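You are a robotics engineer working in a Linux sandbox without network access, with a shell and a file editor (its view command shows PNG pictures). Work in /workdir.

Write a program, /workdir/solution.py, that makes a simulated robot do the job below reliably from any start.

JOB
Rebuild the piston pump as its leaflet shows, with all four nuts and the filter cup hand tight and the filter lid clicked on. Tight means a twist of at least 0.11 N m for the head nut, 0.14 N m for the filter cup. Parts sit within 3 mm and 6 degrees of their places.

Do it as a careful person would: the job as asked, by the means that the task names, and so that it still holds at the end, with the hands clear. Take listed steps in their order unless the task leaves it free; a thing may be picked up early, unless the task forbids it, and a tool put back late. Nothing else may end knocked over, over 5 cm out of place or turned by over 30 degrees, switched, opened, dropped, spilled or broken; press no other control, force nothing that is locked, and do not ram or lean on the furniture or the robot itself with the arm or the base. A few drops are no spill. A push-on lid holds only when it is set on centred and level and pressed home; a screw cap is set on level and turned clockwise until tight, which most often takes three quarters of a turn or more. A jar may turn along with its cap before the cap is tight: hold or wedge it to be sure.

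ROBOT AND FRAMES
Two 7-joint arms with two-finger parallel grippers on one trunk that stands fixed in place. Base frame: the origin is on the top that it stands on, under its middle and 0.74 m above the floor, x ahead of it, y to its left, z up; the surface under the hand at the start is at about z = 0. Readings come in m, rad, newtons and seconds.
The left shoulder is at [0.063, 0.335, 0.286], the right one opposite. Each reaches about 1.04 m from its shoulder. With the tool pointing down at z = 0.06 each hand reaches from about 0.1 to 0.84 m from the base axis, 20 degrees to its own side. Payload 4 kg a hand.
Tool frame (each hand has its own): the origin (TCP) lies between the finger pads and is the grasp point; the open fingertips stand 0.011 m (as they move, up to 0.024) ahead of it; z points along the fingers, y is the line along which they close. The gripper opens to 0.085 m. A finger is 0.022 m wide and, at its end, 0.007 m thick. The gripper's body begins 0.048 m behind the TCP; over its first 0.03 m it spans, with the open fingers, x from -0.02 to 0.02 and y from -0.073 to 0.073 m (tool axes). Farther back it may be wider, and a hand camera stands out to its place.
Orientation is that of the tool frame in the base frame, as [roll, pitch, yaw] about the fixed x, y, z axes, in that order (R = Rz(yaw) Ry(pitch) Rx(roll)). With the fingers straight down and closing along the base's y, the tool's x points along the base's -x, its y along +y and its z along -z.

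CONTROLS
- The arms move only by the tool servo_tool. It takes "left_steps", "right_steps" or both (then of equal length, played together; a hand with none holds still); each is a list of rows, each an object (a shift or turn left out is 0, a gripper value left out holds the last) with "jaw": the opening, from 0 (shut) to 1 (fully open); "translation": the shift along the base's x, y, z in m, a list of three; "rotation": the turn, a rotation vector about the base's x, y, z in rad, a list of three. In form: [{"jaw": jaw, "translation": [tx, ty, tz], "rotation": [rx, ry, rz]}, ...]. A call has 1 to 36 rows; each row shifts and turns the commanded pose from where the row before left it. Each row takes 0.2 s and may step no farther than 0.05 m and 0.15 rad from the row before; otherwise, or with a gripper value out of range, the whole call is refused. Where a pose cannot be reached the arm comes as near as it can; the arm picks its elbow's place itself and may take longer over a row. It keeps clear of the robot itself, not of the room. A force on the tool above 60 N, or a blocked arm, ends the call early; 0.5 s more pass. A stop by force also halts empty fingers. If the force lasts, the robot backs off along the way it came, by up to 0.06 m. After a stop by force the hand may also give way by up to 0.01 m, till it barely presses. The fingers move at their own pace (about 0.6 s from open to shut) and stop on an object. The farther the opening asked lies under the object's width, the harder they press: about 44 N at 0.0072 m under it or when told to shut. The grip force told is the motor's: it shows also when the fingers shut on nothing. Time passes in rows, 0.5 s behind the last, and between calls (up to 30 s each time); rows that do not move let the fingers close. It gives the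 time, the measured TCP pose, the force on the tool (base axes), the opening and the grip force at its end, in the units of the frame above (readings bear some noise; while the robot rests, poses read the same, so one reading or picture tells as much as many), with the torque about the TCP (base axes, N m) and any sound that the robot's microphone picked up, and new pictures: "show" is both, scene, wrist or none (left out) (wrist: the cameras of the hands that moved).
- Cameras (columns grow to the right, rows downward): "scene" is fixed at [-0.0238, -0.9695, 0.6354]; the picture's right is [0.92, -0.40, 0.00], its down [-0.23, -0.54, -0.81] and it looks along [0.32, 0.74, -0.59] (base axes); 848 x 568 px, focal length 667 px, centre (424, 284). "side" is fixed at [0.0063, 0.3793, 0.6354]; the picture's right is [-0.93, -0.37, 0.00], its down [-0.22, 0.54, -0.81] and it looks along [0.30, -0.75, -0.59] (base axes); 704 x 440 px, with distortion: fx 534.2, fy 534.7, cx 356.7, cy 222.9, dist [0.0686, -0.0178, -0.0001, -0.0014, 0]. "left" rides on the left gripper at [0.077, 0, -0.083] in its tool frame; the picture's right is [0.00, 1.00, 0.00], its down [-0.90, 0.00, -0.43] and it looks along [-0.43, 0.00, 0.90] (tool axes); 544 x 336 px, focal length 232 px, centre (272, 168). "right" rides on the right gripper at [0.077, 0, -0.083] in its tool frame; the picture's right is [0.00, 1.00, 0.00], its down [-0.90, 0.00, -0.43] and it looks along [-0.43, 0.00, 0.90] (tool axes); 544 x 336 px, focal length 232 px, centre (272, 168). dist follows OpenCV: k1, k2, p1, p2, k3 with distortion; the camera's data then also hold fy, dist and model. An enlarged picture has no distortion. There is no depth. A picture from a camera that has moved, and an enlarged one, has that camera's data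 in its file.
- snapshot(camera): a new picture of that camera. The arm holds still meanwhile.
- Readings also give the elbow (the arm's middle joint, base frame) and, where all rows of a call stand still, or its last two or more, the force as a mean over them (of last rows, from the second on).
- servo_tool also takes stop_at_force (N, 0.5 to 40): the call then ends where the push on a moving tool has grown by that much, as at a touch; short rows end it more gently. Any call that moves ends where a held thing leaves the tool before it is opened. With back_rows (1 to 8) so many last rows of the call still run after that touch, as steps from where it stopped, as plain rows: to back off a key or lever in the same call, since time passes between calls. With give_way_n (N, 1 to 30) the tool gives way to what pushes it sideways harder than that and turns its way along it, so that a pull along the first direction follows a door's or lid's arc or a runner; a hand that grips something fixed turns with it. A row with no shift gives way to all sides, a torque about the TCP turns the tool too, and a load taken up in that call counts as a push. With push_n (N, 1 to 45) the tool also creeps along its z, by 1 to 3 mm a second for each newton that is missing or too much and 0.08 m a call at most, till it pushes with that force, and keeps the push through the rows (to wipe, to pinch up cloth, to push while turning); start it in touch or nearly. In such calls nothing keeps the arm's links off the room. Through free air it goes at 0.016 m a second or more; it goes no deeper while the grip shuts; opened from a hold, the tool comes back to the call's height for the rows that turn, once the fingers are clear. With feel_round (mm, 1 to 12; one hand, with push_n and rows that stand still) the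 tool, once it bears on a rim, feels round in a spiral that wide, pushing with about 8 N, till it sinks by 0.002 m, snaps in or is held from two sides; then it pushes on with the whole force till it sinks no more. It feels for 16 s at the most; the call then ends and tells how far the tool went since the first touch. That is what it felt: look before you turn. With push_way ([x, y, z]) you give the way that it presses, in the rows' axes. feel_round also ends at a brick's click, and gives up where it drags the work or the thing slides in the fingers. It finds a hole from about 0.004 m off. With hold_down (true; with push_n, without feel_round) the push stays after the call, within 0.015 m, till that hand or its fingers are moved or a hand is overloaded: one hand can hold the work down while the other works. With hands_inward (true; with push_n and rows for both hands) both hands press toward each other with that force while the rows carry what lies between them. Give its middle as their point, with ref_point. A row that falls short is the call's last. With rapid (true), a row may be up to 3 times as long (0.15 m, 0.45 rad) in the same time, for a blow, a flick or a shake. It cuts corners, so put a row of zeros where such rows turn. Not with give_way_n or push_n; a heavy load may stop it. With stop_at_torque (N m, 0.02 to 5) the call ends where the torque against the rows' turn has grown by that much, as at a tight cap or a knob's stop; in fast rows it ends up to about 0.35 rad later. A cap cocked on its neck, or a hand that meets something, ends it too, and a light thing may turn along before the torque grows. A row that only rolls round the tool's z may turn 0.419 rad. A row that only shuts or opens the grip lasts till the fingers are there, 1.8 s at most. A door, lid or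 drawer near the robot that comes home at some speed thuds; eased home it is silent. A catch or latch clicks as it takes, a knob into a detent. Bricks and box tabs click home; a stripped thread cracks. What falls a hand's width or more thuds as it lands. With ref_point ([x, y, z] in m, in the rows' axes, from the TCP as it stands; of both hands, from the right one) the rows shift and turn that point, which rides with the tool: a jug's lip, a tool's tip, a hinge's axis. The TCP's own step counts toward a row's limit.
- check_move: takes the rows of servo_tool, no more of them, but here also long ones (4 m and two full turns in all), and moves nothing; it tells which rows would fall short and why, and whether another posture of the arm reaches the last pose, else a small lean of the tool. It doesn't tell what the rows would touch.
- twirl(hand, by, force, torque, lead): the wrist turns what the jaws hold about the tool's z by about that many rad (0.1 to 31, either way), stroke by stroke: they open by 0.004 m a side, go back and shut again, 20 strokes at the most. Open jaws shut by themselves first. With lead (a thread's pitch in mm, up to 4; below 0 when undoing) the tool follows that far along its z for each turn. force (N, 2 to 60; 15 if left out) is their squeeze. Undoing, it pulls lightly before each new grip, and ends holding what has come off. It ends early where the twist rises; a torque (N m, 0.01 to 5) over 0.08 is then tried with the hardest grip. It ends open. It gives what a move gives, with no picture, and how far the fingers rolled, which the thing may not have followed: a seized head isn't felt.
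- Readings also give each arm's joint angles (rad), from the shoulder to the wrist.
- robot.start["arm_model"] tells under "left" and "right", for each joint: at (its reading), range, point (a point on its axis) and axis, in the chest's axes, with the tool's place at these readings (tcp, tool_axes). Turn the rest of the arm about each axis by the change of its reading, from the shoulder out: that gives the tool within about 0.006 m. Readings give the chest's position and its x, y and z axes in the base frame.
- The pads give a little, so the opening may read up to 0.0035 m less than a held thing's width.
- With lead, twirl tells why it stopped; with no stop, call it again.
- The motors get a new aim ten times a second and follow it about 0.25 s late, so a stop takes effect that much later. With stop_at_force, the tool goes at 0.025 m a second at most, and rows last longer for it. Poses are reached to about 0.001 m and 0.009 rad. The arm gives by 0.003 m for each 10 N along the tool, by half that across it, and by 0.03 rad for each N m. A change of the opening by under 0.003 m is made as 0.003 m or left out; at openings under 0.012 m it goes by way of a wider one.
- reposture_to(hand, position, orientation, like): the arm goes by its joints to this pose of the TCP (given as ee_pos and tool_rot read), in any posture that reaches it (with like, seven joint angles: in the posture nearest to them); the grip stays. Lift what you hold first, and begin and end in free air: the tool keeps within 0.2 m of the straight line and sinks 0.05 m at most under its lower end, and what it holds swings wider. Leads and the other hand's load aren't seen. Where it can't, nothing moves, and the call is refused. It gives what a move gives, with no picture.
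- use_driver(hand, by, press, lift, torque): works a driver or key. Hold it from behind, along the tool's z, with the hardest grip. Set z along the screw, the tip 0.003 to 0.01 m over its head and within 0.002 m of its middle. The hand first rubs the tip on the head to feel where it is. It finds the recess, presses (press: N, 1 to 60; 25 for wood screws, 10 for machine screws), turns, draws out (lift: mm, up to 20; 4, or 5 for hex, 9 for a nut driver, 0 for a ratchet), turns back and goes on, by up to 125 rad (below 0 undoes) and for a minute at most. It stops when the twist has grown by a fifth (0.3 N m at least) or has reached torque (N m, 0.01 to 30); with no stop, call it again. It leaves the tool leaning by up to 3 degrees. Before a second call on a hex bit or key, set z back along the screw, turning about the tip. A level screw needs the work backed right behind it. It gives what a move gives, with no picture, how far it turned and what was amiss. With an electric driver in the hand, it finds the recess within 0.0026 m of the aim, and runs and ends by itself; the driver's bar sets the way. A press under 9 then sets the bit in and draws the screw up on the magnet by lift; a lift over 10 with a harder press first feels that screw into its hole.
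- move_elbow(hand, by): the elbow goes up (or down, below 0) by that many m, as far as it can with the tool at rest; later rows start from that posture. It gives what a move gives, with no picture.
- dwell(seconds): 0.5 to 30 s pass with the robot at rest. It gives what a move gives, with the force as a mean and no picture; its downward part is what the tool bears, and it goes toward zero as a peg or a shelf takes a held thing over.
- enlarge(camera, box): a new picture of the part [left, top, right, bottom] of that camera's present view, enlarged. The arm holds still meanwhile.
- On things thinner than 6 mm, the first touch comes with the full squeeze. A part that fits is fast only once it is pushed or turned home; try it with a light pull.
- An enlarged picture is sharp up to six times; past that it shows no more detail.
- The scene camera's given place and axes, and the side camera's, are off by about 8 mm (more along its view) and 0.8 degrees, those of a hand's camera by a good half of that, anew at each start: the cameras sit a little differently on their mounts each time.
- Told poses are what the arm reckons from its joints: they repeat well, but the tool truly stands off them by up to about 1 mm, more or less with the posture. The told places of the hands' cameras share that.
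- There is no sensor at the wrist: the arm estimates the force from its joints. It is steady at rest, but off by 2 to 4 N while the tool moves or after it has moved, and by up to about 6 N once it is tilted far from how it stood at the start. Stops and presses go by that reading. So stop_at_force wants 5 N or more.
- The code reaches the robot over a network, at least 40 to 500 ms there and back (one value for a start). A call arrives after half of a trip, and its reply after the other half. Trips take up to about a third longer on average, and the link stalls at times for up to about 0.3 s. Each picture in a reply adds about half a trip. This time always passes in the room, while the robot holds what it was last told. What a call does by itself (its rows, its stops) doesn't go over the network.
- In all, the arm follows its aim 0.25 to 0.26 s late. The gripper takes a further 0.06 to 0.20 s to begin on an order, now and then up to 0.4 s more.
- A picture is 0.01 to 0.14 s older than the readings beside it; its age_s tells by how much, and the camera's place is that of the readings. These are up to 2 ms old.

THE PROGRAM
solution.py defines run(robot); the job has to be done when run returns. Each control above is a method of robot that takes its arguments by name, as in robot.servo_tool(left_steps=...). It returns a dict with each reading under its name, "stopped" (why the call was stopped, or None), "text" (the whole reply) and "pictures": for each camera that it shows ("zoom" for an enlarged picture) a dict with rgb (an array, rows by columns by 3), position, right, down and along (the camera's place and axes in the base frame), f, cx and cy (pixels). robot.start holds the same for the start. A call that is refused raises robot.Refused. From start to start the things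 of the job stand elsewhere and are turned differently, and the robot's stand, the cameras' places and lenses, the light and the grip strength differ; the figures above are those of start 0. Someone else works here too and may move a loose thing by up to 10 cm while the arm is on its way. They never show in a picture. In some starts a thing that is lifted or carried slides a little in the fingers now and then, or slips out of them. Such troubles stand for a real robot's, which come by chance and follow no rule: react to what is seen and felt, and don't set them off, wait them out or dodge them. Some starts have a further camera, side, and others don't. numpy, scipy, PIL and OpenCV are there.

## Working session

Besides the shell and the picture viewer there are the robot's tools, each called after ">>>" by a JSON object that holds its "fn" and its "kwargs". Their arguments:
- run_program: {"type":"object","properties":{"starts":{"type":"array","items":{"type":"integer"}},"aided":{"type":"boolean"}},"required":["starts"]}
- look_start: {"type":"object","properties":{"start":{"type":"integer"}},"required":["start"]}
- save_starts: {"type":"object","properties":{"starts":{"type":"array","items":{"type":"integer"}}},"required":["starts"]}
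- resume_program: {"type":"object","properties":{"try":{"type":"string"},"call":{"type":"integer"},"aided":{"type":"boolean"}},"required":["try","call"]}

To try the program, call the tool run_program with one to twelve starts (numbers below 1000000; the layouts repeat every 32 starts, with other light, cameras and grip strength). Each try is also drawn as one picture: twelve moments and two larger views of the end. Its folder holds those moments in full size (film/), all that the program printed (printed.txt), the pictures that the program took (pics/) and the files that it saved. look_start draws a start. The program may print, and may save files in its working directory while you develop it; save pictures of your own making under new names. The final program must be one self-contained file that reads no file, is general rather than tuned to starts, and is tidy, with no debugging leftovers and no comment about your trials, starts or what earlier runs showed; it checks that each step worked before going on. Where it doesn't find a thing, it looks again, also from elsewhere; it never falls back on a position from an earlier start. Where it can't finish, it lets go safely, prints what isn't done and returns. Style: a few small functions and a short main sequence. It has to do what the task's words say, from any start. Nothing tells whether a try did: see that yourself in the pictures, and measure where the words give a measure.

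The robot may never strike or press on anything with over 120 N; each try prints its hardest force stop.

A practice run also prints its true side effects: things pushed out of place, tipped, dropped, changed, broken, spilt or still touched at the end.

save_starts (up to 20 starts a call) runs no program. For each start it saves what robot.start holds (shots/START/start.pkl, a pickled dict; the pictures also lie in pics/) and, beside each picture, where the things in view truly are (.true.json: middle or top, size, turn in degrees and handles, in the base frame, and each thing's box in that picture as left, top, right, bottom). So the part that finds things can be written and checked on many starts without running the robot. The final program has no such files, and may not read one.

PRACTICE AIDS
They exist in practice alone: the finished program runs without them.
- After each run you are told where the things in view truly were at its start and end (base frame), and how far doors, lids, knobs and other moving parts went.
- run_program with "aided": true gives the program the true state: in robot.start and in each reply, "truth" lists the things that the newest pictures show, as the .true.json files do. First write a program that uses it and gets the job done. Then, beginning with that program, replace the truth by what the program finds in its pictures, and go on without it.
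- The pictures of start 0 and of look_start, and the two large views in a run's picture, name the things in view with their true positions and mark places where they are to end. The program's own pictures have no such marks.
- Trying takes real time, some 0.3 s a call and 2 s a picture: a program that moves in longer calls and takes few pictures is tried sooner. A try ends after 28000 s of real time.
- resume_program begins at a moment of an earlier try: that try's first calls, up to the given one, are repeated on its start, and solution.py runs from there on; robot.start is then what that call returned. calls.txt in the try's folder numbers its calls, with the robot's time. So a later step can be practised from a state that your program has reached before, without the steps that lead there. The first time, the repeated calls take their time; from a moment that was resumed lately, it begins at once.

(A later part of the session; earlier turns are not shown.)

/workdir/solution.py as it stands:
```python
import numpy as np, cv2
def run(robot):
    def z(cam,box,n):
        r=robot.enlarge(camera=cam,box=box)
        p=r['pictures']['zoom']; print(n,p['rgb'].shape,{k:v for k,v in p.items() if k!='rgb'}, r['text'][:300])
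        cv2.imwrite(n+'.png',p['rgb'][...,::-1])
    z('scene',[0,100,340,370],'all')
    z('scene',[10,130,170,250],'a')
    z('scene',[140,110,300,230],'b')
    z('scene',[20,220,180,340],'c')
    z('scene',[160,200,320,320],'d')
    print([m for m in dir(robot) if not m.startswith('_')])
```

View /workdir/pics/m.png

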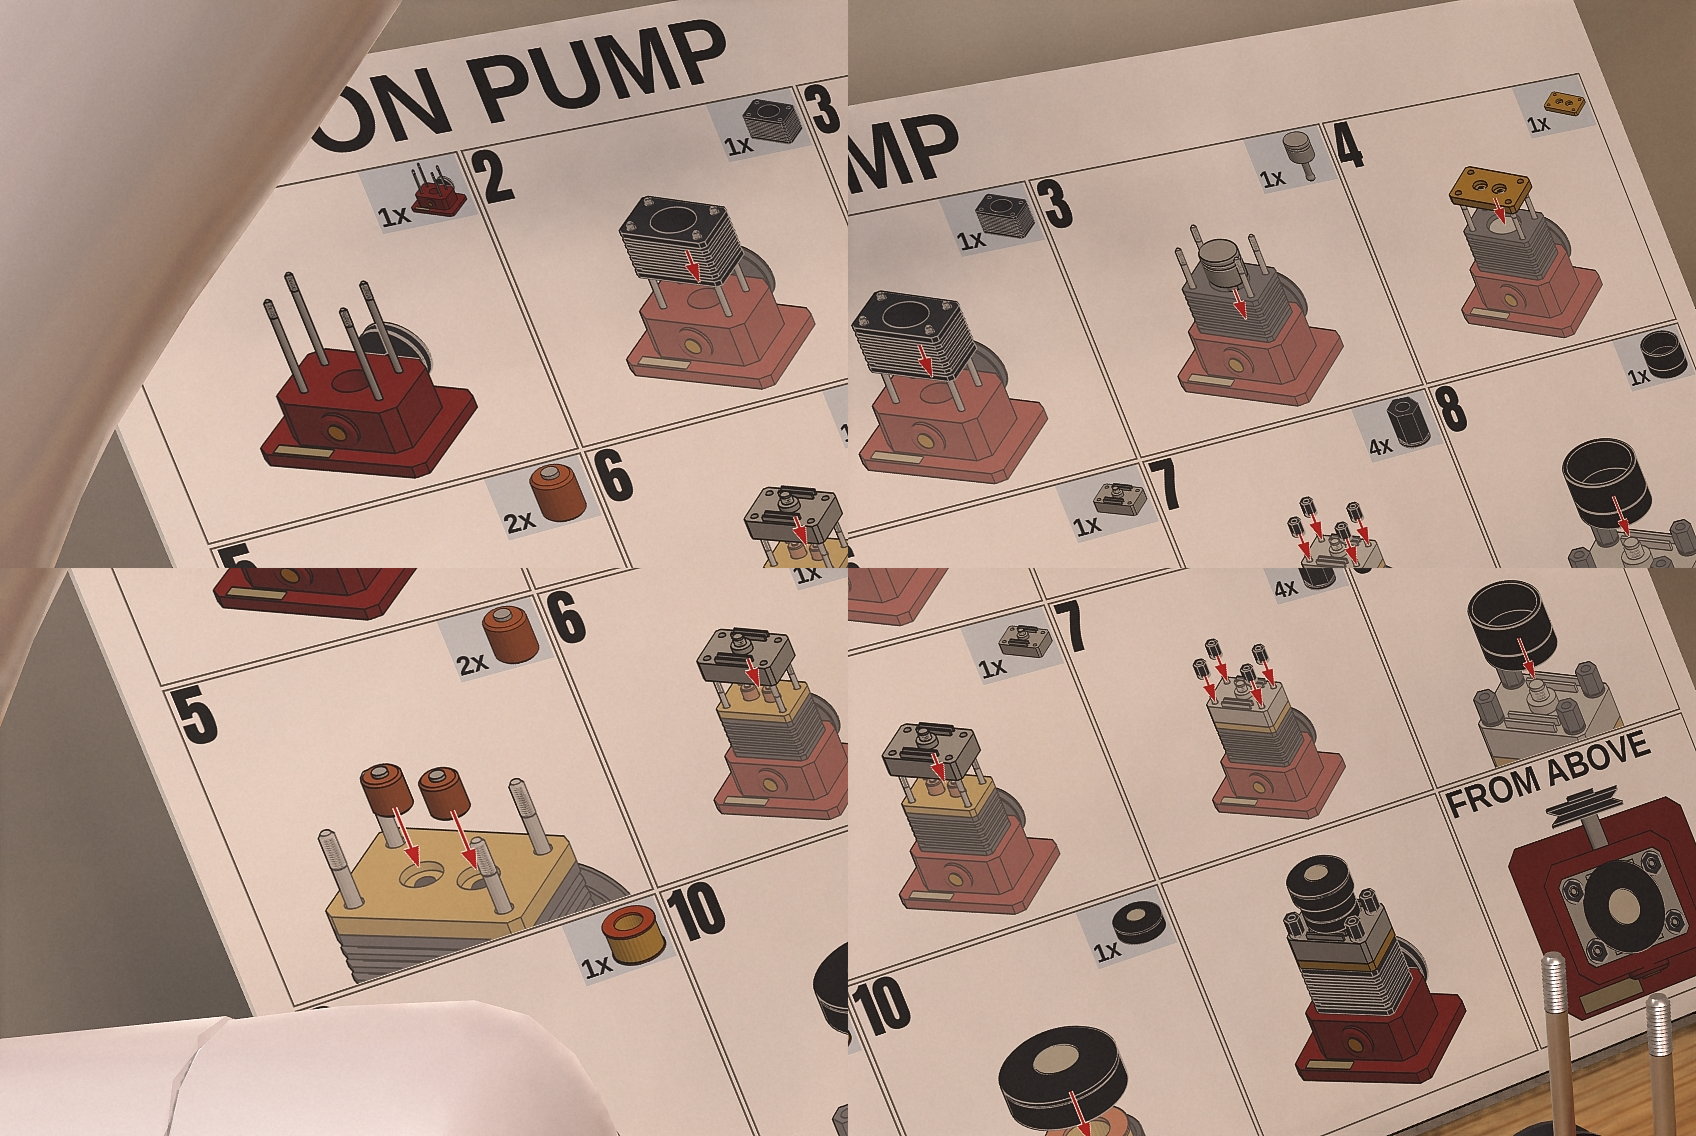

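```bash
cd /workdir; cat > lay.py <<'E'
import json,numpy as np,cv2
W=np.full((4*330,8*250,3),255,np.uint8)
col={'finned cylinder':(0,0,0),'piston':(120,120,120),'valve plate':(0,180,220),'disc valve':(0,80,255),'cylinder head':(180,120,120),'pleated filter':(0,140,255),'head nut':(0,0,0),'filter cup':(90,0,90),'filter lid':(0,100,0),'pump crankcase':(0,0,200)}
for s in range(32):
    t=json.load(open(f'shots/{s}/pics/000_scene.true.json'))['things']
    im=np.full((330,250,3),255,np.uint8)
    P=lambda x,y:(int((x+0.06)*300),int((0.3-y)*300))
    cv2.putText(im,str(s),(200,20),0,0.6,(0,0,0))
    for c,r in (((0.06,-0.33),0.05),((0.06,-0.33),0.24),((0.06,-0.33),0.72),((0.06,0.33),0.72),((0,0),0.05)):
        cv2.circle(im,P(*c),int(r*300),(220,200,200))
    for x in t:
        if 'yaw' not in x: continue
        c=x['centre'];sz=x['size'];a=np.radians(x['yaw'])
        R=np.array([[np.cos(a),-np.sin(a)],[np.sin(a),np.cos(a)]])
        k=col.get(x['name'],(170,200,170))
        if abs(sz[0]-sz[1])<0.002 and 'block' not in x['name']: cv2.circle(im,P(*c[:2]),int(sz[0]*150+1),k,-1 if x['tilt']>10 else 1)
        else: cv2.polylines(im,[np.array([P(*(c[:2]+R@(np.array(q)*sz[:2]/2))) for q in ((1,1),(1,-1),(-1,-1),(-1,1))])],True,k)
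        if x['tilt']>2 or (x['name'] in('head nut','disc valve') and c[2]!=0.008): print(s,x)
    cv2.rectangle(im,(0,0),(249,329),(0,0,0))
    W[s//8*330:s//8*330+330,s%8*250:s%8*250+250]=im
cv2.imwrite('pics/lay.png',W)
E
python3 lay.py
```

```text
0 {'name': 'head nut', 'centre': [0.337, -0.593, 0.019], 'size': [0.015, 0.015, 0.016], 'yaw': 52.0, 'tilt': 0, 'foot_top_z': [0.011, 0.027], 'box': [571, 458, 586, 477]}
1 {'name': 'head nut', 'centre': [0.254, -0.425, 0.019], 'size': [0.015, 0.015, 0.016], 'yaw': -19.0, 'tilt': 0, 'foot_top_z': [0.011, 0.027], 'box': [441, 491, 454, 510]}
9 {'name': 'head nut', 'centre': [0.267, -0.455, 0.019], 'size': [0.015, 0.015, 0.016], 'yaw': -120.0, 'tilt': 0, 'foot_top_z': [0.011, 0.027], 'box': [472, 498, 487, 520]}
13 {'name': 'disc valve', 'centre': [0.305, -0.383, 0.019], 'size': [0.015, 0.015, 0.016], 'yaw': -128.0, 'tilt': 0, 'foot_top_z': [0.011, 0.028], 'box': [507, 274, 516, 286]}
13 {'name': 'disc valve', 'centre': [0.311, -0.331, 0.019], 'size': [0.015, 0.015, 0.016], 'yaw': 90.0, 'tilt': 0, 'foot_top_z': [0.011, 0.028], 'box': [482, 285, 492, 298]}
14 {'name': 'head nut', 'centre': [0.279, -0.292, 0.007], 'size': [0.015, 0.015, 0.016], 'yaw': 88.0, 'tilt': 93, 'foot_top_z': [-0.004, 0.018], 'box': [382, 196, 393, 206]}
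18 {'name': 'head nut', 'centre': [0.335, -0.255, 0.019], 'size': [0.015, 0.015, 0.016], 'yaw': 90.0, 'tilt': 0, 'foot_top_z': [0.011, 0.027], 'box': [398, 281, 408, 295]}
20 {'name': 'head nut', 'centre': [0.26, -0.633, 0.019], 'size': [0.015, 0.015, 0.016], 'yaw': 139.0, 'tilt': 0, 'foot_top_z': [0.011, 0.027], 'box': [523, 444, 536, 462]}
23 {'name': 'disc valve', 'centre': [0.264, -0.445, 0.019], 'size': [0.015, 0.015, 0.016], 'yaw': 92.0, 'tilt': 0, 'foot_top_z': [0.011, 0.028], 'box': [573, 246, 584, 260]}
24 {'name': 'head nut', 'centre': [0.241, -0.343, 0.019], 'size': [0.015, 0.015, 0.016], 'yaw': -85.0, 'tilt': 0, 'foot_top_z': [0.011, 0.027], 'box': [430, 448, 442, 465]}
25 {'name': 'disc valve', 'centre': [0.183, -0.168, 0.019], 'size': [0.015, 0.015, 0.016], 'yaw': -90.0, 'tilt': 0, 'foot_top_z': [0.011, 0.028], 'box': [292, 414, 307, 432]}
29 {'name': 'disc valve', 'centre': [0.194, -0.306, 0.019], 'size': [0.015, 0.015, 0.016], 'yaw': -178.0, 'tilt': 0, 'foot_top_z': [0.011, 0.028], 'box': [429, 145, 440, 160]}
29 {'name': 'head nut', 'centre': [0.203, -0.274, 0.019], 'size': [0.015, 0.015, 0.016], 'yaw': -73.0, 'tilt': 0, 'foot_top_z': [0.011, 0.027], 'box': [429, 161, 440, 177]}
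30 {'name': 'head nut', 'centre': [0.228, -0.295, 0.019], 'size': [0.015, 0.015, 0.016], 'yaw': 96.0, 'tilt': 0, 'foot_top_z': [0.011, 0.027], 'box': [412, 372, 424, 390]}
```

View /workdir/pics/lay.png

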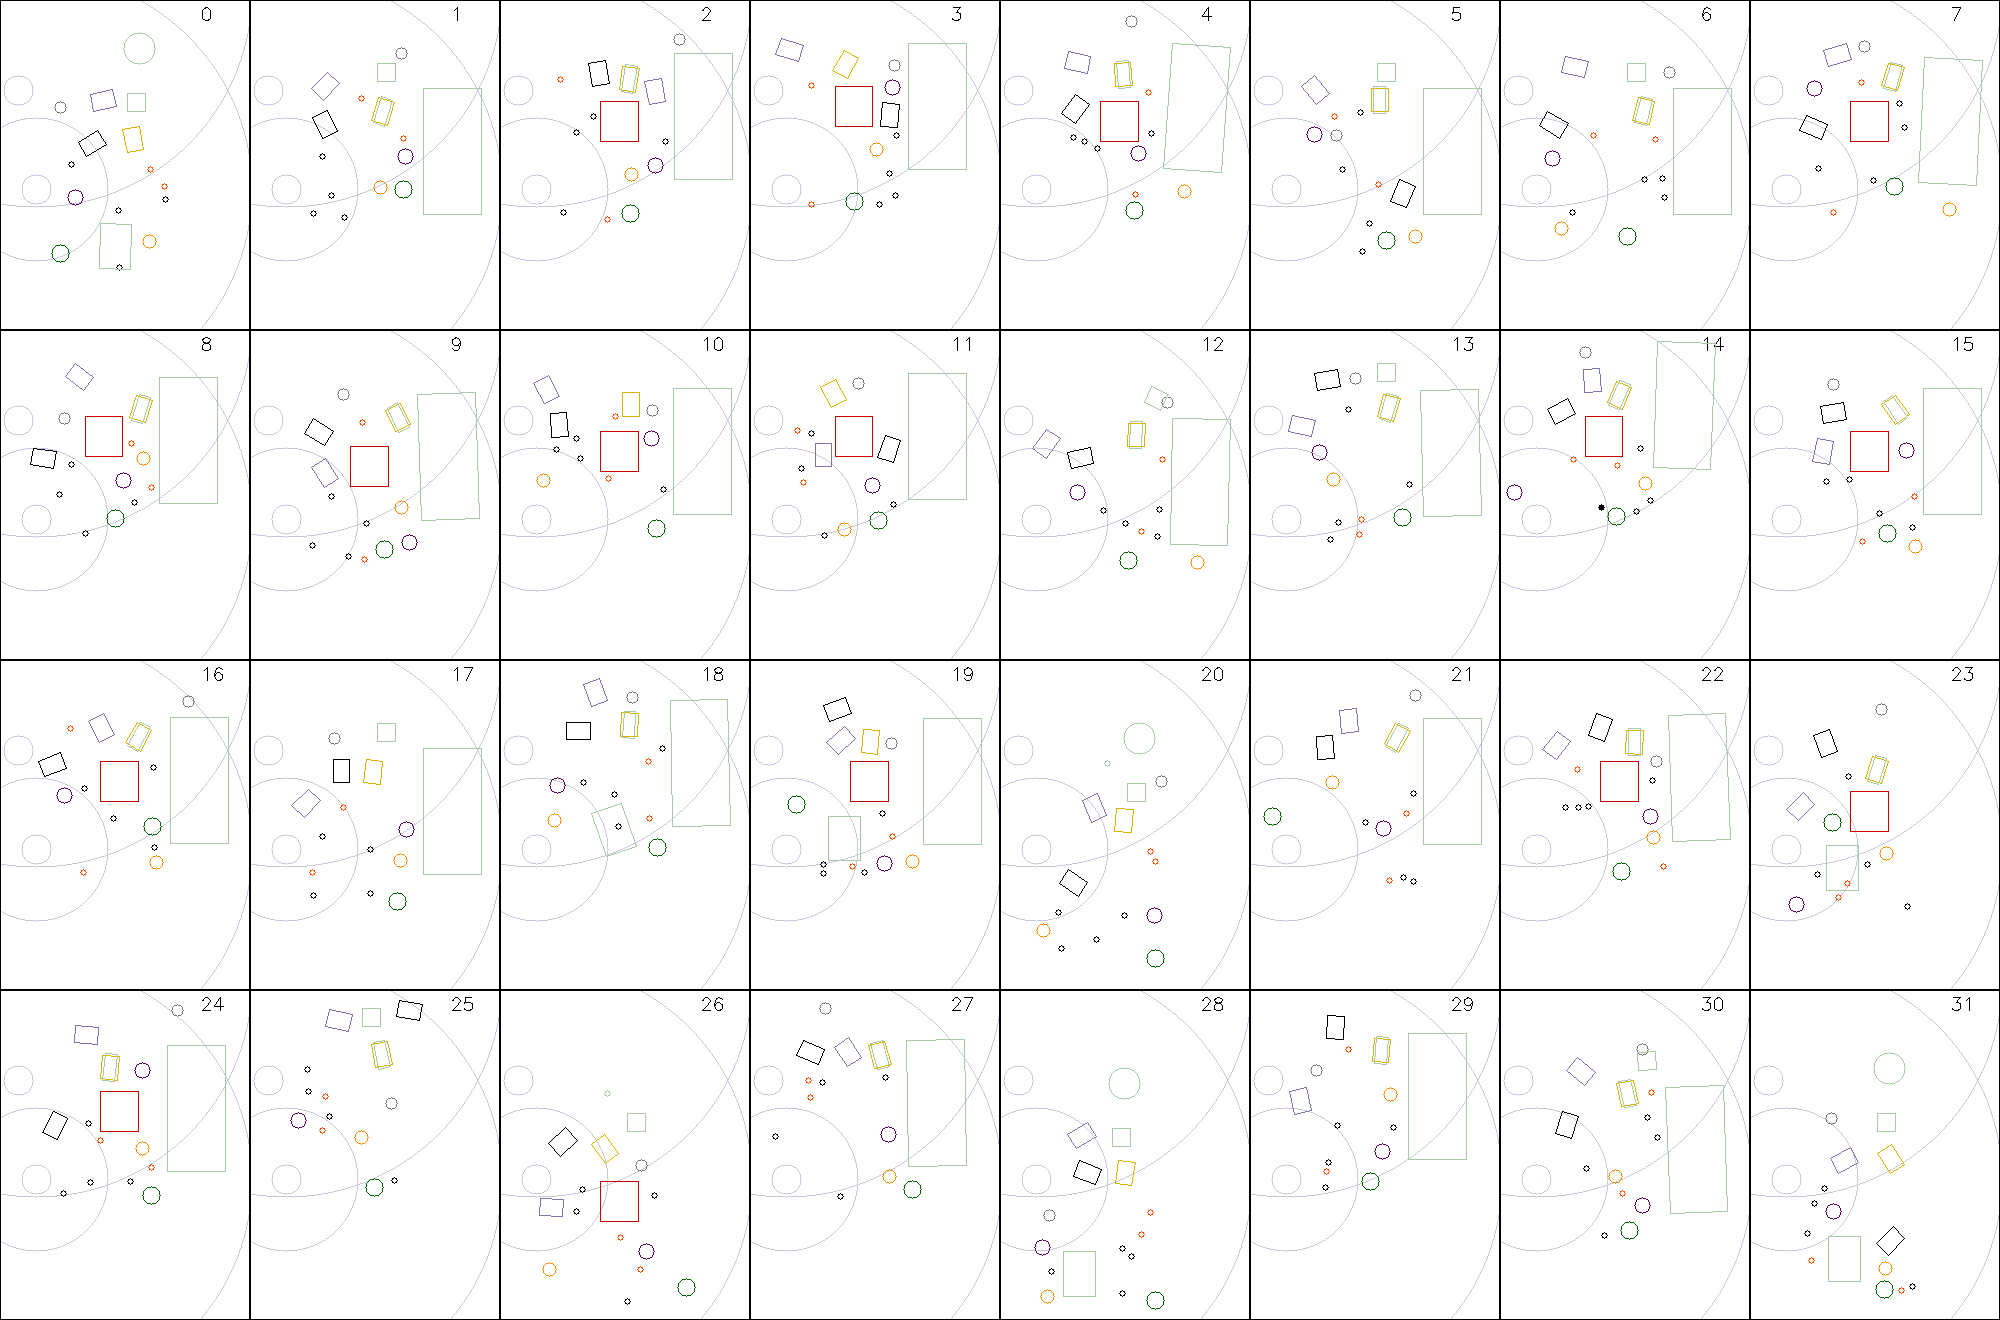

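```bash
mkdir -p /workdir/dev; cd /workdir; cat > dev/xlib.py <<'E'
import numpy as np, cv2, pickle, time
from scipy.spatial.transform import Rotation as Rot
CAM=np.array([0.077,0,-0.083])
def down(yaw,tilt=0.0):
    """tool x towards yaw; tilt>0 leans z towards tool x"""
    return Rot.from_euler('z',yaw).as_matrix()@np.diag([1.,-1,-1])@Rot.from_euler('y',tilt).as_matrix()
class X:
    def __init__(s,robot): s.r=robot; s.last=robot.start; s.shots=[]
    def pose(s,h): return np.array(s.last[h+'_ee_pos']),Rot.from_euler('xyz',s.last[h+'_tool_rot']).as_matrix()
    def call(s,n,**k):
        r=getattr(s.r,n)(**k)
        if 'right_ee_pos' in r: s.last=r
        return r
    def rows(s,h,p,R=None,step=0.045,jaw=None,spin=None):
        p0,R0=s.pose(h); R=R0 if R is None else R
        w=Rot.from_matrix(R@R0.T).as_rotvec(); d=np.array(p)-p0
        n=int(max(1,np.ceil(np.linalg.norm(d)/step),np.ceil(np.linalg.norm(w)/0.14)))
        row={'translation':(d/n).tolist(),'rotation':(w/n).tolist()}
        if jaw is not None: row['jaw']=jaw
        return [row]*n
    def go(s,h,p,R=None,step=0.045,jaw=None,**k):
        r=s.call('servo_tool',**{h+'_steps':s.rows(h,p,R,step,jaw)},**k)
        q,Q=s.pose(h)
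        print('go',h,np.round(p,4),'err mm',np.round((q-p)*1e3,1),None if R is None else np.round(Rot.from_matrix(Q@R.T).as_rotvec(),3),r['stopped'],'F',r[h+'_wrist_force'],'q',r[h+'_joint angles'],'t',r['clock'])
        return r
    def zoom(s,h,pt,rad,name,cam=None):
        if cam is None:
            p,R=s.pose(h); c=p+R@CAM; M=R@np.array([[0,1,0],[-.9024,0,-.4308],[-.4308,0,.9024]]).T
        v=M.T@(np.array(pt)-c); u=232.5*v[:2]/v[2]+[272,168]; k=232.5*rad/v[2]
        box=[max(0,u[0]-k),max(0,u[1]-k),min(544,u[0]+k),min(336,u[1]+k)]
        r=s.r.enlarge(camera=h,box=[int(b) for b in box]); z=r['pictures']['zoom']
        s.shots.append(dict(z,name=name,pose=s.pose(h))); return z
    def snap(s,h,name):
        r=s.r.snapshot(camera=h); z=r['pictures'][h]; s.shots.append(dict(z,name=name,pose=s.pose(h))); return z
    def save(s): pickle.dump(s.shots,open('shots.pkl','wb'))
E
cat > dev/e1.py <<'E'
def run(robot):
    x=X(robot); T=robot.start['truth']
    print(type(T), T if not isinstance(T,list) else T[0])
    if isinstance(T,dict): T=T['things']
    t0=time.time()
    r=x.go('left',[0.3,0.5,0.4]); print(r['text']); print({k:v for k,v in r.items() if k not in('text','truth')})
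    x.go('right',[0.42,-0.40,0.36],down(-2.0))
    x.go('right',[0.38,-0.25,0.36],down(-1.0,0.3))
    x.snap('right','a')
    x.go('right',[0.30,-0.15,0.36],down(0.0,0.44))
    x.snap('right','b')
    print(time.time()-t0)
    seen=set()
    for t in T:
        if t['name'] in seen or t['name'] in('pump leaflet','short plate rest'): continue
        c=np.array(t['centre'])
        if np.hypot(*(c[:2]-[0.06,-0.33]))<0.2 : continue
        seen.add(t['name'])
        az=np.arctan2(c[1]+0.33,c[0]-0.06)
        for k,(dy,tilt,d) in enumerate(((0.0,0,0.25),)):
            R=down(az+(1.5 if c[0]>0.4 else 0.0),tilt); cam=np.array([c[0],c[1],0.28])
            x.go('right',cam-R@CAM,R)
            x.zoom('right',c,max(t['size'])*0.6+0.012,t['name'])
    print(time.time()-t0)
    x.save()
E
cat dev/xlib.py dev/e1.py > solution.py
```

```text
(no output)
```

>>> {"fn": "run_program", "kwargs": {"starts": [15], "aided": true}}

```text
start 15: the program ran to its end; ended at 40 s after 26 calls; force stops 0; side effects: none; picture: runs/005_start15/film.png
truly, at the start (base frame, m): finned cylinder middle [0.219, 0.023, 0.022], turned -171.0 degrees; piston middle [0.219, 0.119, 0.033], turned 96.0 degrees; valve plate middle [0.425, 0.034, 0.016], turned -56.0 degrees; disc valve middle [0.488, -0.254, 0.008], turned -159.0 degrees; disc valve middle [0.314, -0.404, 0.008], turned -40.0 degrees; cylinder head middle [0.184, -0.106, 0.018], turned -101.0 degrees; pleated filter middle [0.49, -0.42, 0.013], turned -7.0 degrees; head nut middle [0.196, -0.206, 0.008], turned 55.0 degrees; head nut middle [0.27, -0.198, 0.008], turned -97.0 degrees; head nut middle [0.48, -0.359, 0.008], turned 68.0 degrees; head nut middle [0.373, -0.313, 0.008], turned 53.0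 degrees; filter cup middle [0.463, -0.102, 0.015], turned -140.0 degrees; filter lid middle [0.399, -0.379, 0.009], turned 94.0 degrees; pump leaflet middle [0.614, -0.105, 0.133], turned -90.0 degrees; pump crankcase middle [0.338, -0.105, 0.067], turned -90.0 degrees; short plate rest middle [0.425, 0.034, 0.006], turned -56.0 degrees
truly, at the end (base frame, m): finned cylinder middle [0.219, 0.023, 0.022], turned -171.0 degrees; piston middle [0.219, 0.119, 0.033], turned 96.0 degrees; valve plate middle [0.425, 0.034, 0.016], turned -56.0 degrees; disc valve middle [0.488, -0.254, 0.008], turned -159.0 degrees; disc valve middle [0.314, -0.404, 0.008], turned -40.0 degrees; cylinder head middle [0.184, -0.106, 0.018], turned -101.0 degrees; pleated filter middle [0.49, -0.42, 0.013], turned -7.0 degrees; head nut middle [0.196, -0.206, 0.008], turned 55.0 degrees; head nut middle [0.27, -0.198, 0.008], turned -97.0 degrees; head nut middle [0.48, -0.359, 0.008], turned 68.0 degrees; head nut middle [0.373, -0.313, 0.008], turned 53.0 degrees; filter cup middle [0.463, -0.102, 0.015], turned -140.0 degrees; filter lid middle [0.399, -0.379, 0.009], turned 94.0 degrees; pump crankcase middle [0.338, -0.105, 0.067], turned -90.0 degrees; pegged nut block middle [0.275, -0.283, 0.009], turned -89.0 degrees; short plate rest middle [0.425, 0.034, 0.006], turned -56.0 degrees
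truly, parts that move: light switch rocker turns from -7 (shut) to 7 (open) degrees: 7 at the start, 7 to 7 on the way, 7 at the end
asp_force': 0.0, 'right_joint angles': [-0.04, 0.19, 0.578, 1.649, -0.106, 1.335, -2.51], 'right_elbow': [0.142, -0.3399, 0.6978], "left joints allow a turn about the tool's z of": [0.349, -6.283], 'chest position': [0.0001, -0.0001, 0.2859], 'chest axes': [[1.0, 0.0, 0.0], [0.0, 1.0, 0.0], [0.0, 0.0, 1.0]], 'pictures': {}}
go right [ 0.42 -0.4   0.36] err mm [-1.   0.5 -0.2] [-0.002 -0.001  0.   ] None F [-0.7, 0.4, -2.4] q [0.098, 0.122, 0.337, 1.564, -0.038, 1.461, -1.758] t 6.2
go right [ 0.38 -0.25  0.36] err mm [-0.1 -0.6 -0.4] [-0.     0.006  0.001] None F [-1.1, 2.0, 0.0] q [0.48, 0.009, -0.038, 1.724, 0.302, 1.403, -1.566] t 8.4
go right [ 0.3  -0.15  0.36] err mm [-0.2  0.8  0.2] [-0.001 -0.005 -0.003] None F [-1.2, 0.1, -1.3] q [0.714, -0.239, -0.232, 1.977, 0.333, 1.152, -1.047] t 10.8
8.056620597839355
go right [ 0.1874 -0.0472  0.197 ] err mm [ 0.  -0.6  0.7] [-0.001  0.002  0.001] None F [0.0, 1.1, 0.6] q [0.92, 0.164, -0.253, 2.08, 0.049, 0.906, -0.051] t 13.6
go right [0.1933 0.0464 0.197 ] err mm [0.2 0.4 0. ] [-0.005  0.006 -0.   ] None F [0.4, -0.3, -2.0] q [1.056, 0.356, -0.223, 1.815, 0.089, 0.988, -0.086] t 15.0
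go right [ 0.4754 -0.0242  0.197 ] err mm [-0.4  0.   0.1] [ 0.008  0.002 -0.001] None F [0.4, 1.1, -1.5] q [0.344, 0.632, -0.49, 1.415, 0.3, 1.166, 1.414] t 18.2
go right [ 0.4961 -0.3306  0.197 ] err mm [-0.4 -0.   0. ] [-0.007  0.003 -0.004] None F [-0.5, 0.5, -0.2] q [-0.232, 0.438, -0.33, 1.7, 0.169, 1.033, 1.515] t 21.1
go right [ 0.1467 -0.1734  0.197 ] err mm [-0.5 -0.5 -0.5] [ 0.003 -0.006  0.003] None F [0.5, 2.0, -1.2] q [0.157, -0.22, -0.721, 2.389, -0.18, 0.922, 0.311] t 24.0
go right [ 0.4689 -0.4941  0.197 ] err mm [ 0.6 -0.1  0.2] [ 0.007  0.009 -0.002] None F [-0.1, 0.4, -1.5] q [-0.361, 0.428, 0.033, 1.682, -0.017, 1.042, 1.693] t 27.0
go right [ 0.2048 -0.239   0.197 ] err mm [0.5 0.9 0.9] [-0.007  0.001  0.004] None F [0.3, 2.5, -1.1] q [-0.045, -0.195, -0.492, 2.396, -0.108, 0.925, 0.192] t 30.4
go right [ 0.4961 -0.1715  0.197 ] err mm [ 0.7  0.  -1.2] [0.001 0.002 0.001] None F [-0.3, 0.8, -2.5] q [-0.031, 0.546, -0.581, 1.599, 0.323, 1.096, 1.384] t 33.4
go right [ 0.3228 -0.368   0.197 ] err mm [-2.1 -0.2  0.9] [-0.006 -0.001 -0.002] None F [0.7, 2.3, -1.9] q [-0.243, 0.049, -0.103, 2.206, 0.012, 0.885, -0.014] t 37.4
go right [ 0.2781 -0.1534  0.197 ] err mm [-0.2  0.7  0.4] [-0.003  0.001  0.008] None F [0.2, 0.0, -1.8] q [0.216, 0.117, -0.504, 2.149, 0.075, 0.895, -0.079] t 39.4
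28.538437604904175
```

```bash
cd /workdir; head -c 3500 runs/005_start15/printed.txt; cat > dev/mont.py <<'E'
import sys,pickle,numpy as np,cv2
def mont(ims,cols,path,w=None):
    if w: ims=[cv2.resize(i,(w,int(i.shape[0]*w/i.shape[1])),interpolation=cv2.INTER_AREA if w<i.shape[1] else cv2.INTER_CUBIC) for i in ims]
    H=max(i.shape[0] for i in ims);W=max(i.shape[1] for i in ims)
    M=np.zeros((H*((len(ims)+cols-1)//cols),W*cols,3),np.uint8)
    for k,i in enumerate(ims):
        if i.ndim==2: i=np.dstack([i]*3)
        M[k//cols*H:k//cols*H+i.shape[0],k%cols*W:k%cols*W+i.shape[1]]=i
    cv2.imwrite(path,M[...,::-1])
if __name__=='__main__':
    S=pickle.load(open(sys.argv[1],'rb'))
    for s in S: print(s['name'],s['rgb'].shape,s['f'])
    mont([s['rgb'] for s in S],int(sys.argv[2]) if len(sys.argv)>2 else 3,'/workdir/pics/m.png')
E
python3 dev/mont.py runs/005_start15/shots.pkl
```

```text
<class 'list'> {'name': 'finned cylinder', 'centre': [0.219, 0.023, 0.022], 'size': [0.078, 0.056, 0.044], 'yaw': -171.0, 'tilt': 0, 'foot_top_z': [0.0, 0.044]}
go left [0.3 0.5 0.4] err mm [ 0.   0.9 -0.3] None None F [-1.2, -1.3, -2.5] q [1.274, -0.611, 1.063, 1.63, 0.532, 1.799, 2.974] t 3.8
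clock: 3.8
left_ee_pos: [0.3, 0.5009, 0.3997]
left_tool_rot: [-3.135, 0.004, -3.14]
left_wrist_force: [-1.2, -1.3, -2.5]
left_moment: [0.33, -0.33, -0.09]
left_gripper_width: 0.0851
left_grasp_force: 0.1
left_joint angles: [1.274, -0.611, 1.063, 1.63, 0.532, 1.799, 2.974]
left_elbow: [-0.0008, 0.5591, 0.6339]
right_ee_pos: [0.3927, -0.5152, 0.3149]
right_tool_rot: [-3.141, 0.0, 3.14]
right_wrist_force: [0.4, 0.6, 0.2]
right_moment: [-0.1, 0.06, 0.01]
right_gripper_width: 0.0851
right_grasp_force: 0.0
right_joint angles: [-0.04, 0.19, 0.578, 1.649, -0.106, 1.335, -2.51]
right_elbow: [0.142, -0.3399, 0.6978]
left joints allow a turn about the tool's z of: [0.349, -6.283]
chest position: [0.0001, -0.0001, 0.2859]
chest axes: [[1.0, 0.0, 0.0], [0.0, 1.0, 0.0], [0.0, 0.0, 1.0]]
{'stopped': None, 'clock': 3.8, 'left_ee_pos': [0.3, 0.5009, 0.3997], 'left_tool_rot': [-3.135, 0.004, -3.14], 'left_wrist_force': [-1.2, -1.3, -2.5], 'left_moment': [0.33, -0.33, -0.09], 'left_gripper_width': 0.0851, 'left_grasp_force': 0.1, 'left_joint angles': [1.274, -0.611, 1.063, 1.63, 0.532, 1.799, 2.974], 'left_elbow': [-0.0008, 0.5591, 0.6339], 'right_ee_pos': [0.3927, -0.5152, 0.3149], 'right_tool_rot': [-3.141, 0.0, 3.14], 'right_wrist_force': [0.4, 0.6, 0.2], 'right_moment': [-0.1, 0.06, 0.01], 'right_gripper_width': 0.0851, 'right_grasp_force': 0.0, 'right_joint angles': [-0.04, 0.19, 0.578, 1.649, -0.106, 1.335, -2.51], 'right_elbow': [0.142, -0.3399, 0.6978], "left joints allow a turn about the tool's z of": [0.349, -6.283], 'chest position': [0.0001, -0.0001, 0.2859], 'chest axes': [[1.0, 0.0, 0.0], [0.0, 1.0, 0.0], [0.0, 0.0, 1.0]], 'pictures': {}}
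go right [ 0.42 -0.4   0.36] err mm [-1.   0.5 -0.2] [-0.002 -0.001  0.   ] None F [-0.7, 0.4, -2.4] q [0.098, 0.122, 0.337, 1.564, -0.038, 1.461, -1.758] t 6.2
go right [ 0.38 -0.25  0.36] err mm [-0.1 -0.6 -0.4] [-0.     0.006  0.001] None F [-1.1, 2.0, 0.0] q [0.48, 0.009, -0.038, 1.724, 0.302, 1.403, -1.566] t 8.4
go right [ 0.3  -0.15  0.36] err mm [-0.2  0.8  0.2] [-0.001 -0.005 -0.003] None F [-1.2, 0.1, -1.3] q [0.714, -0.239, -0.232, 1.977, 0.333, 1.152, -1.047] t 10.8
8.056620597839355
go right [ 0.1874 -0.0472  0.197 ] err mm [ 0.  -0.6  0.7] [-0.001  0.002  0.001] None F [0.0, 1.1, 0.6] q [0.92, 0.164, -0.253, 2.08, 0.049, 0.906, -0.051] t 13.6
go right [0.1933 0.0464 0.197 ] err mm [0.2 0.4 0. ] [-0.005  0.006 -0.   ] None F [0.4, -0.3, -2.0] q [1.056, 0.356, -0.223, 1.815, 0.089, 0.988, -0.086] t 15.0
go right [ 0.4754 -0.0242  0.197 ] err mm [-0.4  0.   0.1] [ 0.008  0.002 -0.001] None F [0.4, 1.1, -1.5] q [0.344, 0.632, -0.49, 1.415, 0.3, 1.166, 1.414] t 18.2
go right [ 0.4961 -0.3306  0.197 ] err mm [-0.4 -0.   0. ] [-0.007  0.003 -0.004] None F [-0.5, 0.5, -0.2] q [-0.232, 0.438, -0.33, 1.7, 0.169, 1.033, 1.515] t 21.1
go right [ 0.1467 -0.1734  0.197 ] err mm [-0.5 -0.5 -0.5] [ 0.003 -0.006  0.003] None F [0.5, 2.0, -1.2] q [0.157, -0.22, -0.721, 2.389, -0.18, 0.922, 0.311] t 24.0
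go right [ 0.4689 -0.4941  0.197 ] err mm [ 0.6 -0.1  0.2] [ 0.007  0.009 -0.002] None F [-0.1, 0.4, -1.5] q [-0.361, 0.428, 0.033, 1.682, -0.017, 1.042, 1.693] t 27.0
go right [ 0.2048 -0.239   0.197 ] err mm [0.5 0.9 0.a (336, 544, 3) 232.5
b (336, 544, 3) 232.5
finned cylinder (336, 544, 3) 685.3
piston (336, 544, 3) 723.4
valve plate (336, 544, 3) 685.3
disc valve (336, 544, 3) 1905.4
cylinder head (336, 544, 3) 679.3
pleated filter (336, 544, 3) 1100.3
head nut (336, 544, 3) 1905.4
filter cup (336, 544, 3) 952.7
filter lid (336, 544, 3) 887.8
pump crankcase (336, 544, 3) 465.0
```

View /workdir/pics/m.png

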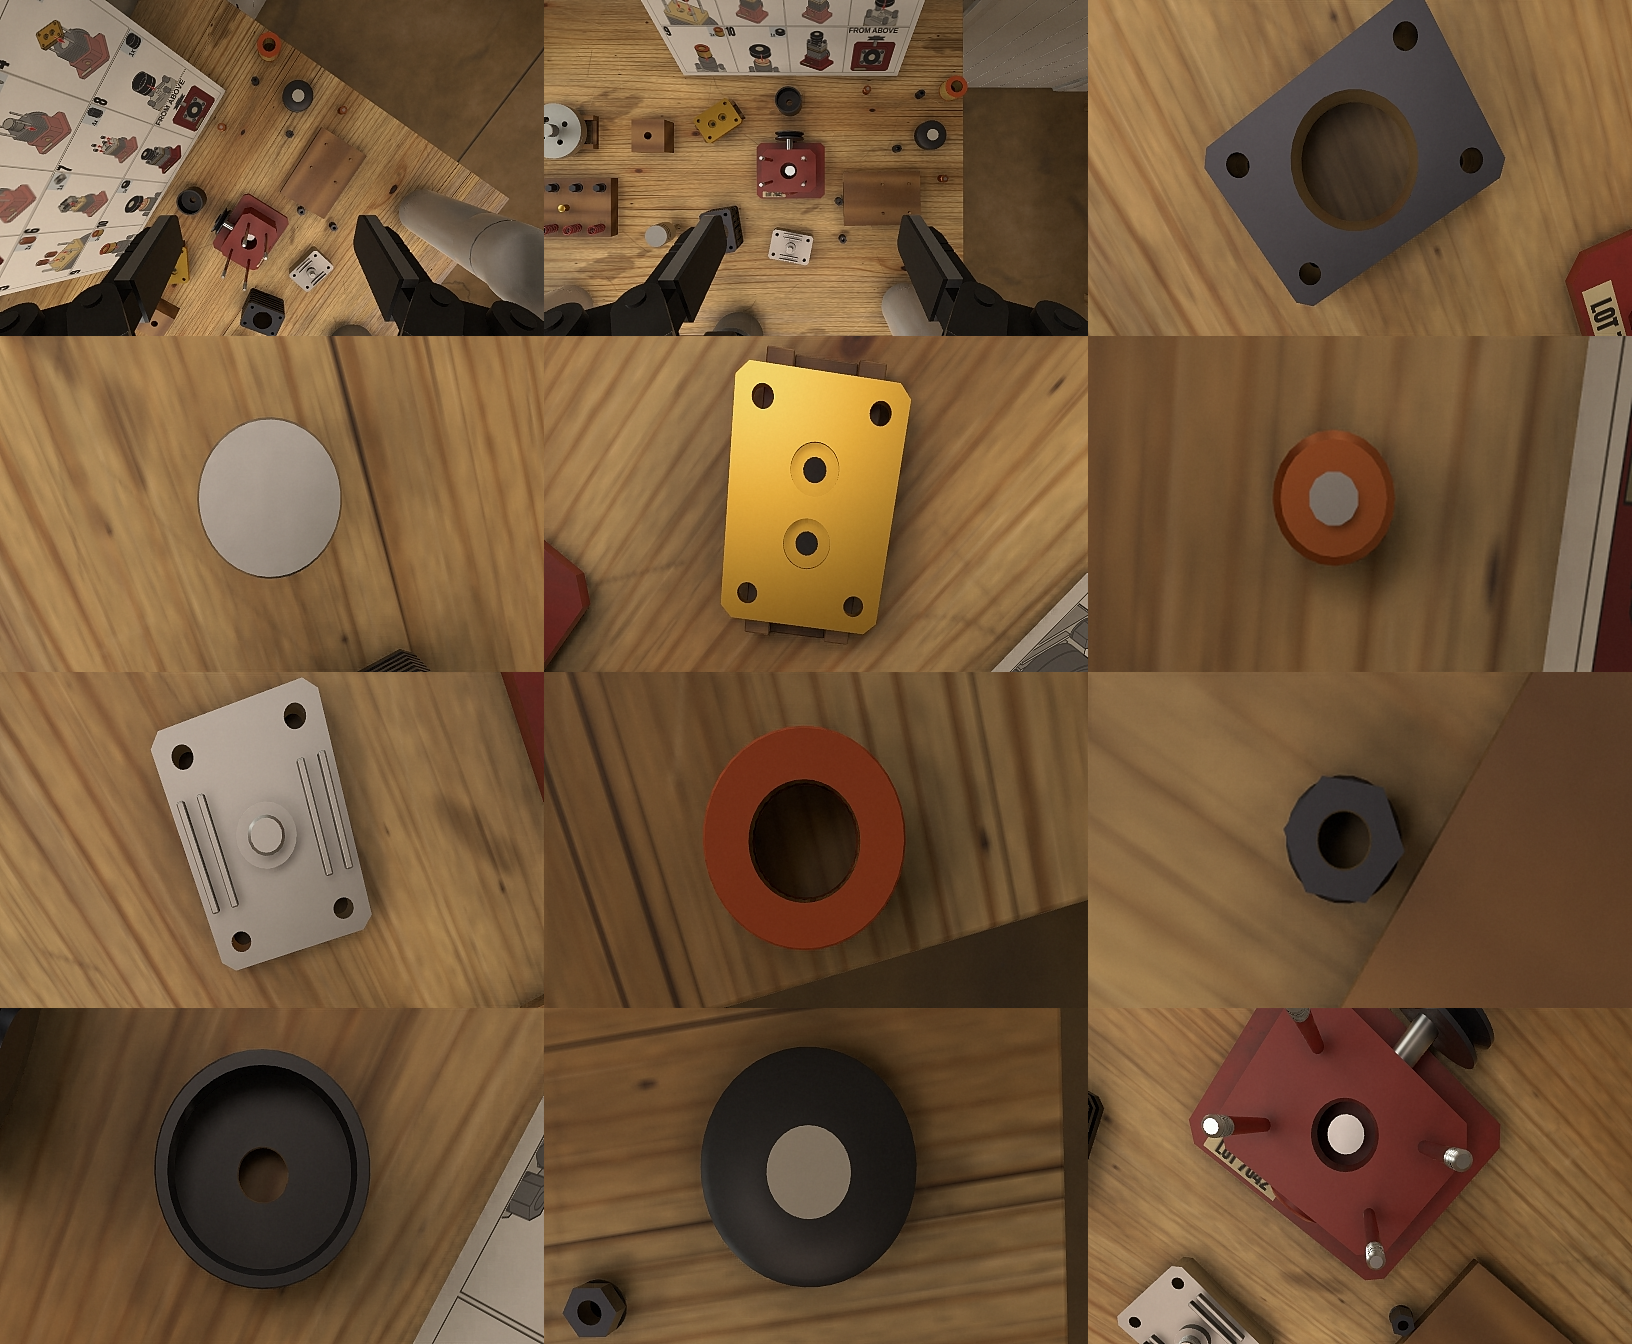

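```bash
cd /workdir; cat > dev/e2.py <<'E'
def run(robot):
    x=X(robot); T=robot.start['truth']
    P=robot.start['pictures']['scene']; M=np.array([P['right'],P['down'],P['along']])
    seen=set()
    x.go('left',[0.3,0.2,0.55])
    for t in T:
        if t['name'] in seen or t['name'] in('pump leaflet','short plate rest'): continue
        seen.add(t['name'])
        v=M@(np.array(t['centre'])-P['position']); u=P['f']*v[:2]/v[2]+[P['cx'],P['cy']]; k=P['f']*(max(t['size'])*0.6+0.012)/v[2]
        try:
            z=robot.enlarge(camera='scene',box=[int(u[0]-k),int(u[1]-k),int(u[0]+k),int(u[1]+k)])['pictures']['zoom']
            x.shots.append(dict(z,name=t['name']))
        except robot.Refused as e: print(e)
    x.save()
    x.go('right',[0.40,-0.35,0.30],down(-2.0))
    def step(d,n=1):
        r=x.call('servo_tool',right_steps=[{'translation':d}]+[{}]*(n-1)); print(d,r['right_ee_pos'],r['right_tool_rot'],r['right_wrist_force'],r['right_moment'],r['clock'])
    for i in range(3): step([0,0,0])
    for i in range(6): step([0.0003,0,0])
    for i in range(4): step([-0.001,0,0])
    for i in range(3): step([0,0.0005,0])
    for i in range(3): step([0,0,0],3)
    for i in range(3): step([0,0,-0.02],3)
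    for i in range(3): step([0,0.0005,0],3)
    print(robot.check_move(right_steps=[{'translation':[-0.2,0,-0.2]},{'translation':[0,0,0],'rotation':[0,0,-2]}]))
    print(robot.check_move(right_steps=[{'translation':[0.05,0,0]}]))
E
cat dev/xlib.py dev/e2.py > solution.py
```

```text
(no output)
```

>>> {"fn": "run_program", "kwargs": {"starts": [11], "aided": true}}

```text
start 11: the program crashed; ended at 8 s after 10 calls; force stops 0; side effects: none; picture: runs/006_start11/film.png
truly, at the start (base frame, m): finned cylinder middle [0.404, -0.096, 0.022], turned 71.0 degrees; piston middle [0.301, 0.123, 0.033], turned -7.0 degrees; valve plate middle [0.218, 0.088, 0.016], turned -61.0 degrees; disc valve middle [0.117, -0.208, 0.008], turned -170.0 degrees; disc valve middle [0.098, -0.034, 0.008], turned 159.0 degrees; cylinder head middle [0.185, -0.117, 0.018], turned -90.0 degrees; pleated filter middle [0.255, -0.365, 0.013], turned 50.0 degrees; head nut middle [0.417, -0.28, 0.008], turned 120.0 degrees; head nut middle [0.111, -0.161, 0.008], turned -93.0 degrees; head nut middle [0.145, -0.045, 0.008], turned 15.0 degrees; head nut middle [0.187, -0.384, 0.008], turned 150.0 degrees; filter cup middle [0.347, -0.219, 0.015], turned -83.0 degrees; filter lid middle [0.369, -0.335, 0.009], turned 179.0 degrees; pump leaflet middle [0.564, -0.055, 0.133], turned -90.0 degrees; light switch rocker middle [0.686, -0.25, 0.453], turned to 7.0 degrees (shut -7.0, open 7.0); pump crankcase middle [0.288, -0.055, 0.067], turned -90.0 degrees
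truly, at the end (base frame, m): finned cylinder middle [0.404, -0.096, 0.022], turned 71.0 degrees; piston middle [0.301, 0.123, 0.033], turned -7.0 degrees; valve plate middle [0.218, 0.088, 0.016], turned -61.0 degrees; disc valve middle [0.117, -0.208, 0.008], turned -170.0 degrees; disc valve middle [0.098, -0.034, 0.008], turned 159.0 degrees; cylinder head middle [0.185, -0.117, 0.018], turned -90.0 degrees; pleated filter middle [0.255, -0.365, 0.013], turned 50.0 degrees; head nut middle [0.417, -0.28, 0.008], turned 120.0 degrees; head nut middle [0.111, -0.161, 0.008], turned -93.0 degrees; head nut middle [0.145, -0.045, 0.008], turned 15.0 degrees; head nut middle [0.187, -0.384, 0.008], turned 150.0 degrees; filter cup middle [0.347, -0.219, 0.015], turned -83.0 degrees; filter lid middle [0.369, -0.335, 0.009], turned 179.0 degrees; light switch rocker middle [0.686, -0.25, 0.453], turned to 7.0 degrees (shut -7.0, open 7.0)
truly, parts that move: light switch rocker turns from -7 (shut) to 7 (open) degrees: 7 at the start, 7 to 7 on the way, 7 at the end
go left [0.3  0.2  0.55] err mm [ 4.7 -7.5 -7.5] None None F [-0.1, 0.4, 0.2] q [0.529, 0.005, 0.023, 1.084, 0.0, 2.053, 2.635] t 3.1
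578 is not a number from 0 to 568
Traceback (most recent call last):
  File "solution.py", line 44, in run
    v=M@(np.array(t['centre'])-P['position']); u=P['f']*v[:2]/v[2]+[P['cx'],P['cy']]; k=P['f']*(max(t['size'])*0.6+0.012)/v[2]
                                                                                                    ~^^^^^^^^
KeyError: 'size'
```

```bash
cd /workdir; sed -i "s/if t\['name'\] in seen or/if 'size' not in t or t['name'] in seen or/; s/int(u\[1\]+k)\])/min(568,int(u[1]+k))])/" dev/e2.py; cat dev/xlib.py dev/e2.py > solution.py
```

```text
(no output)
```

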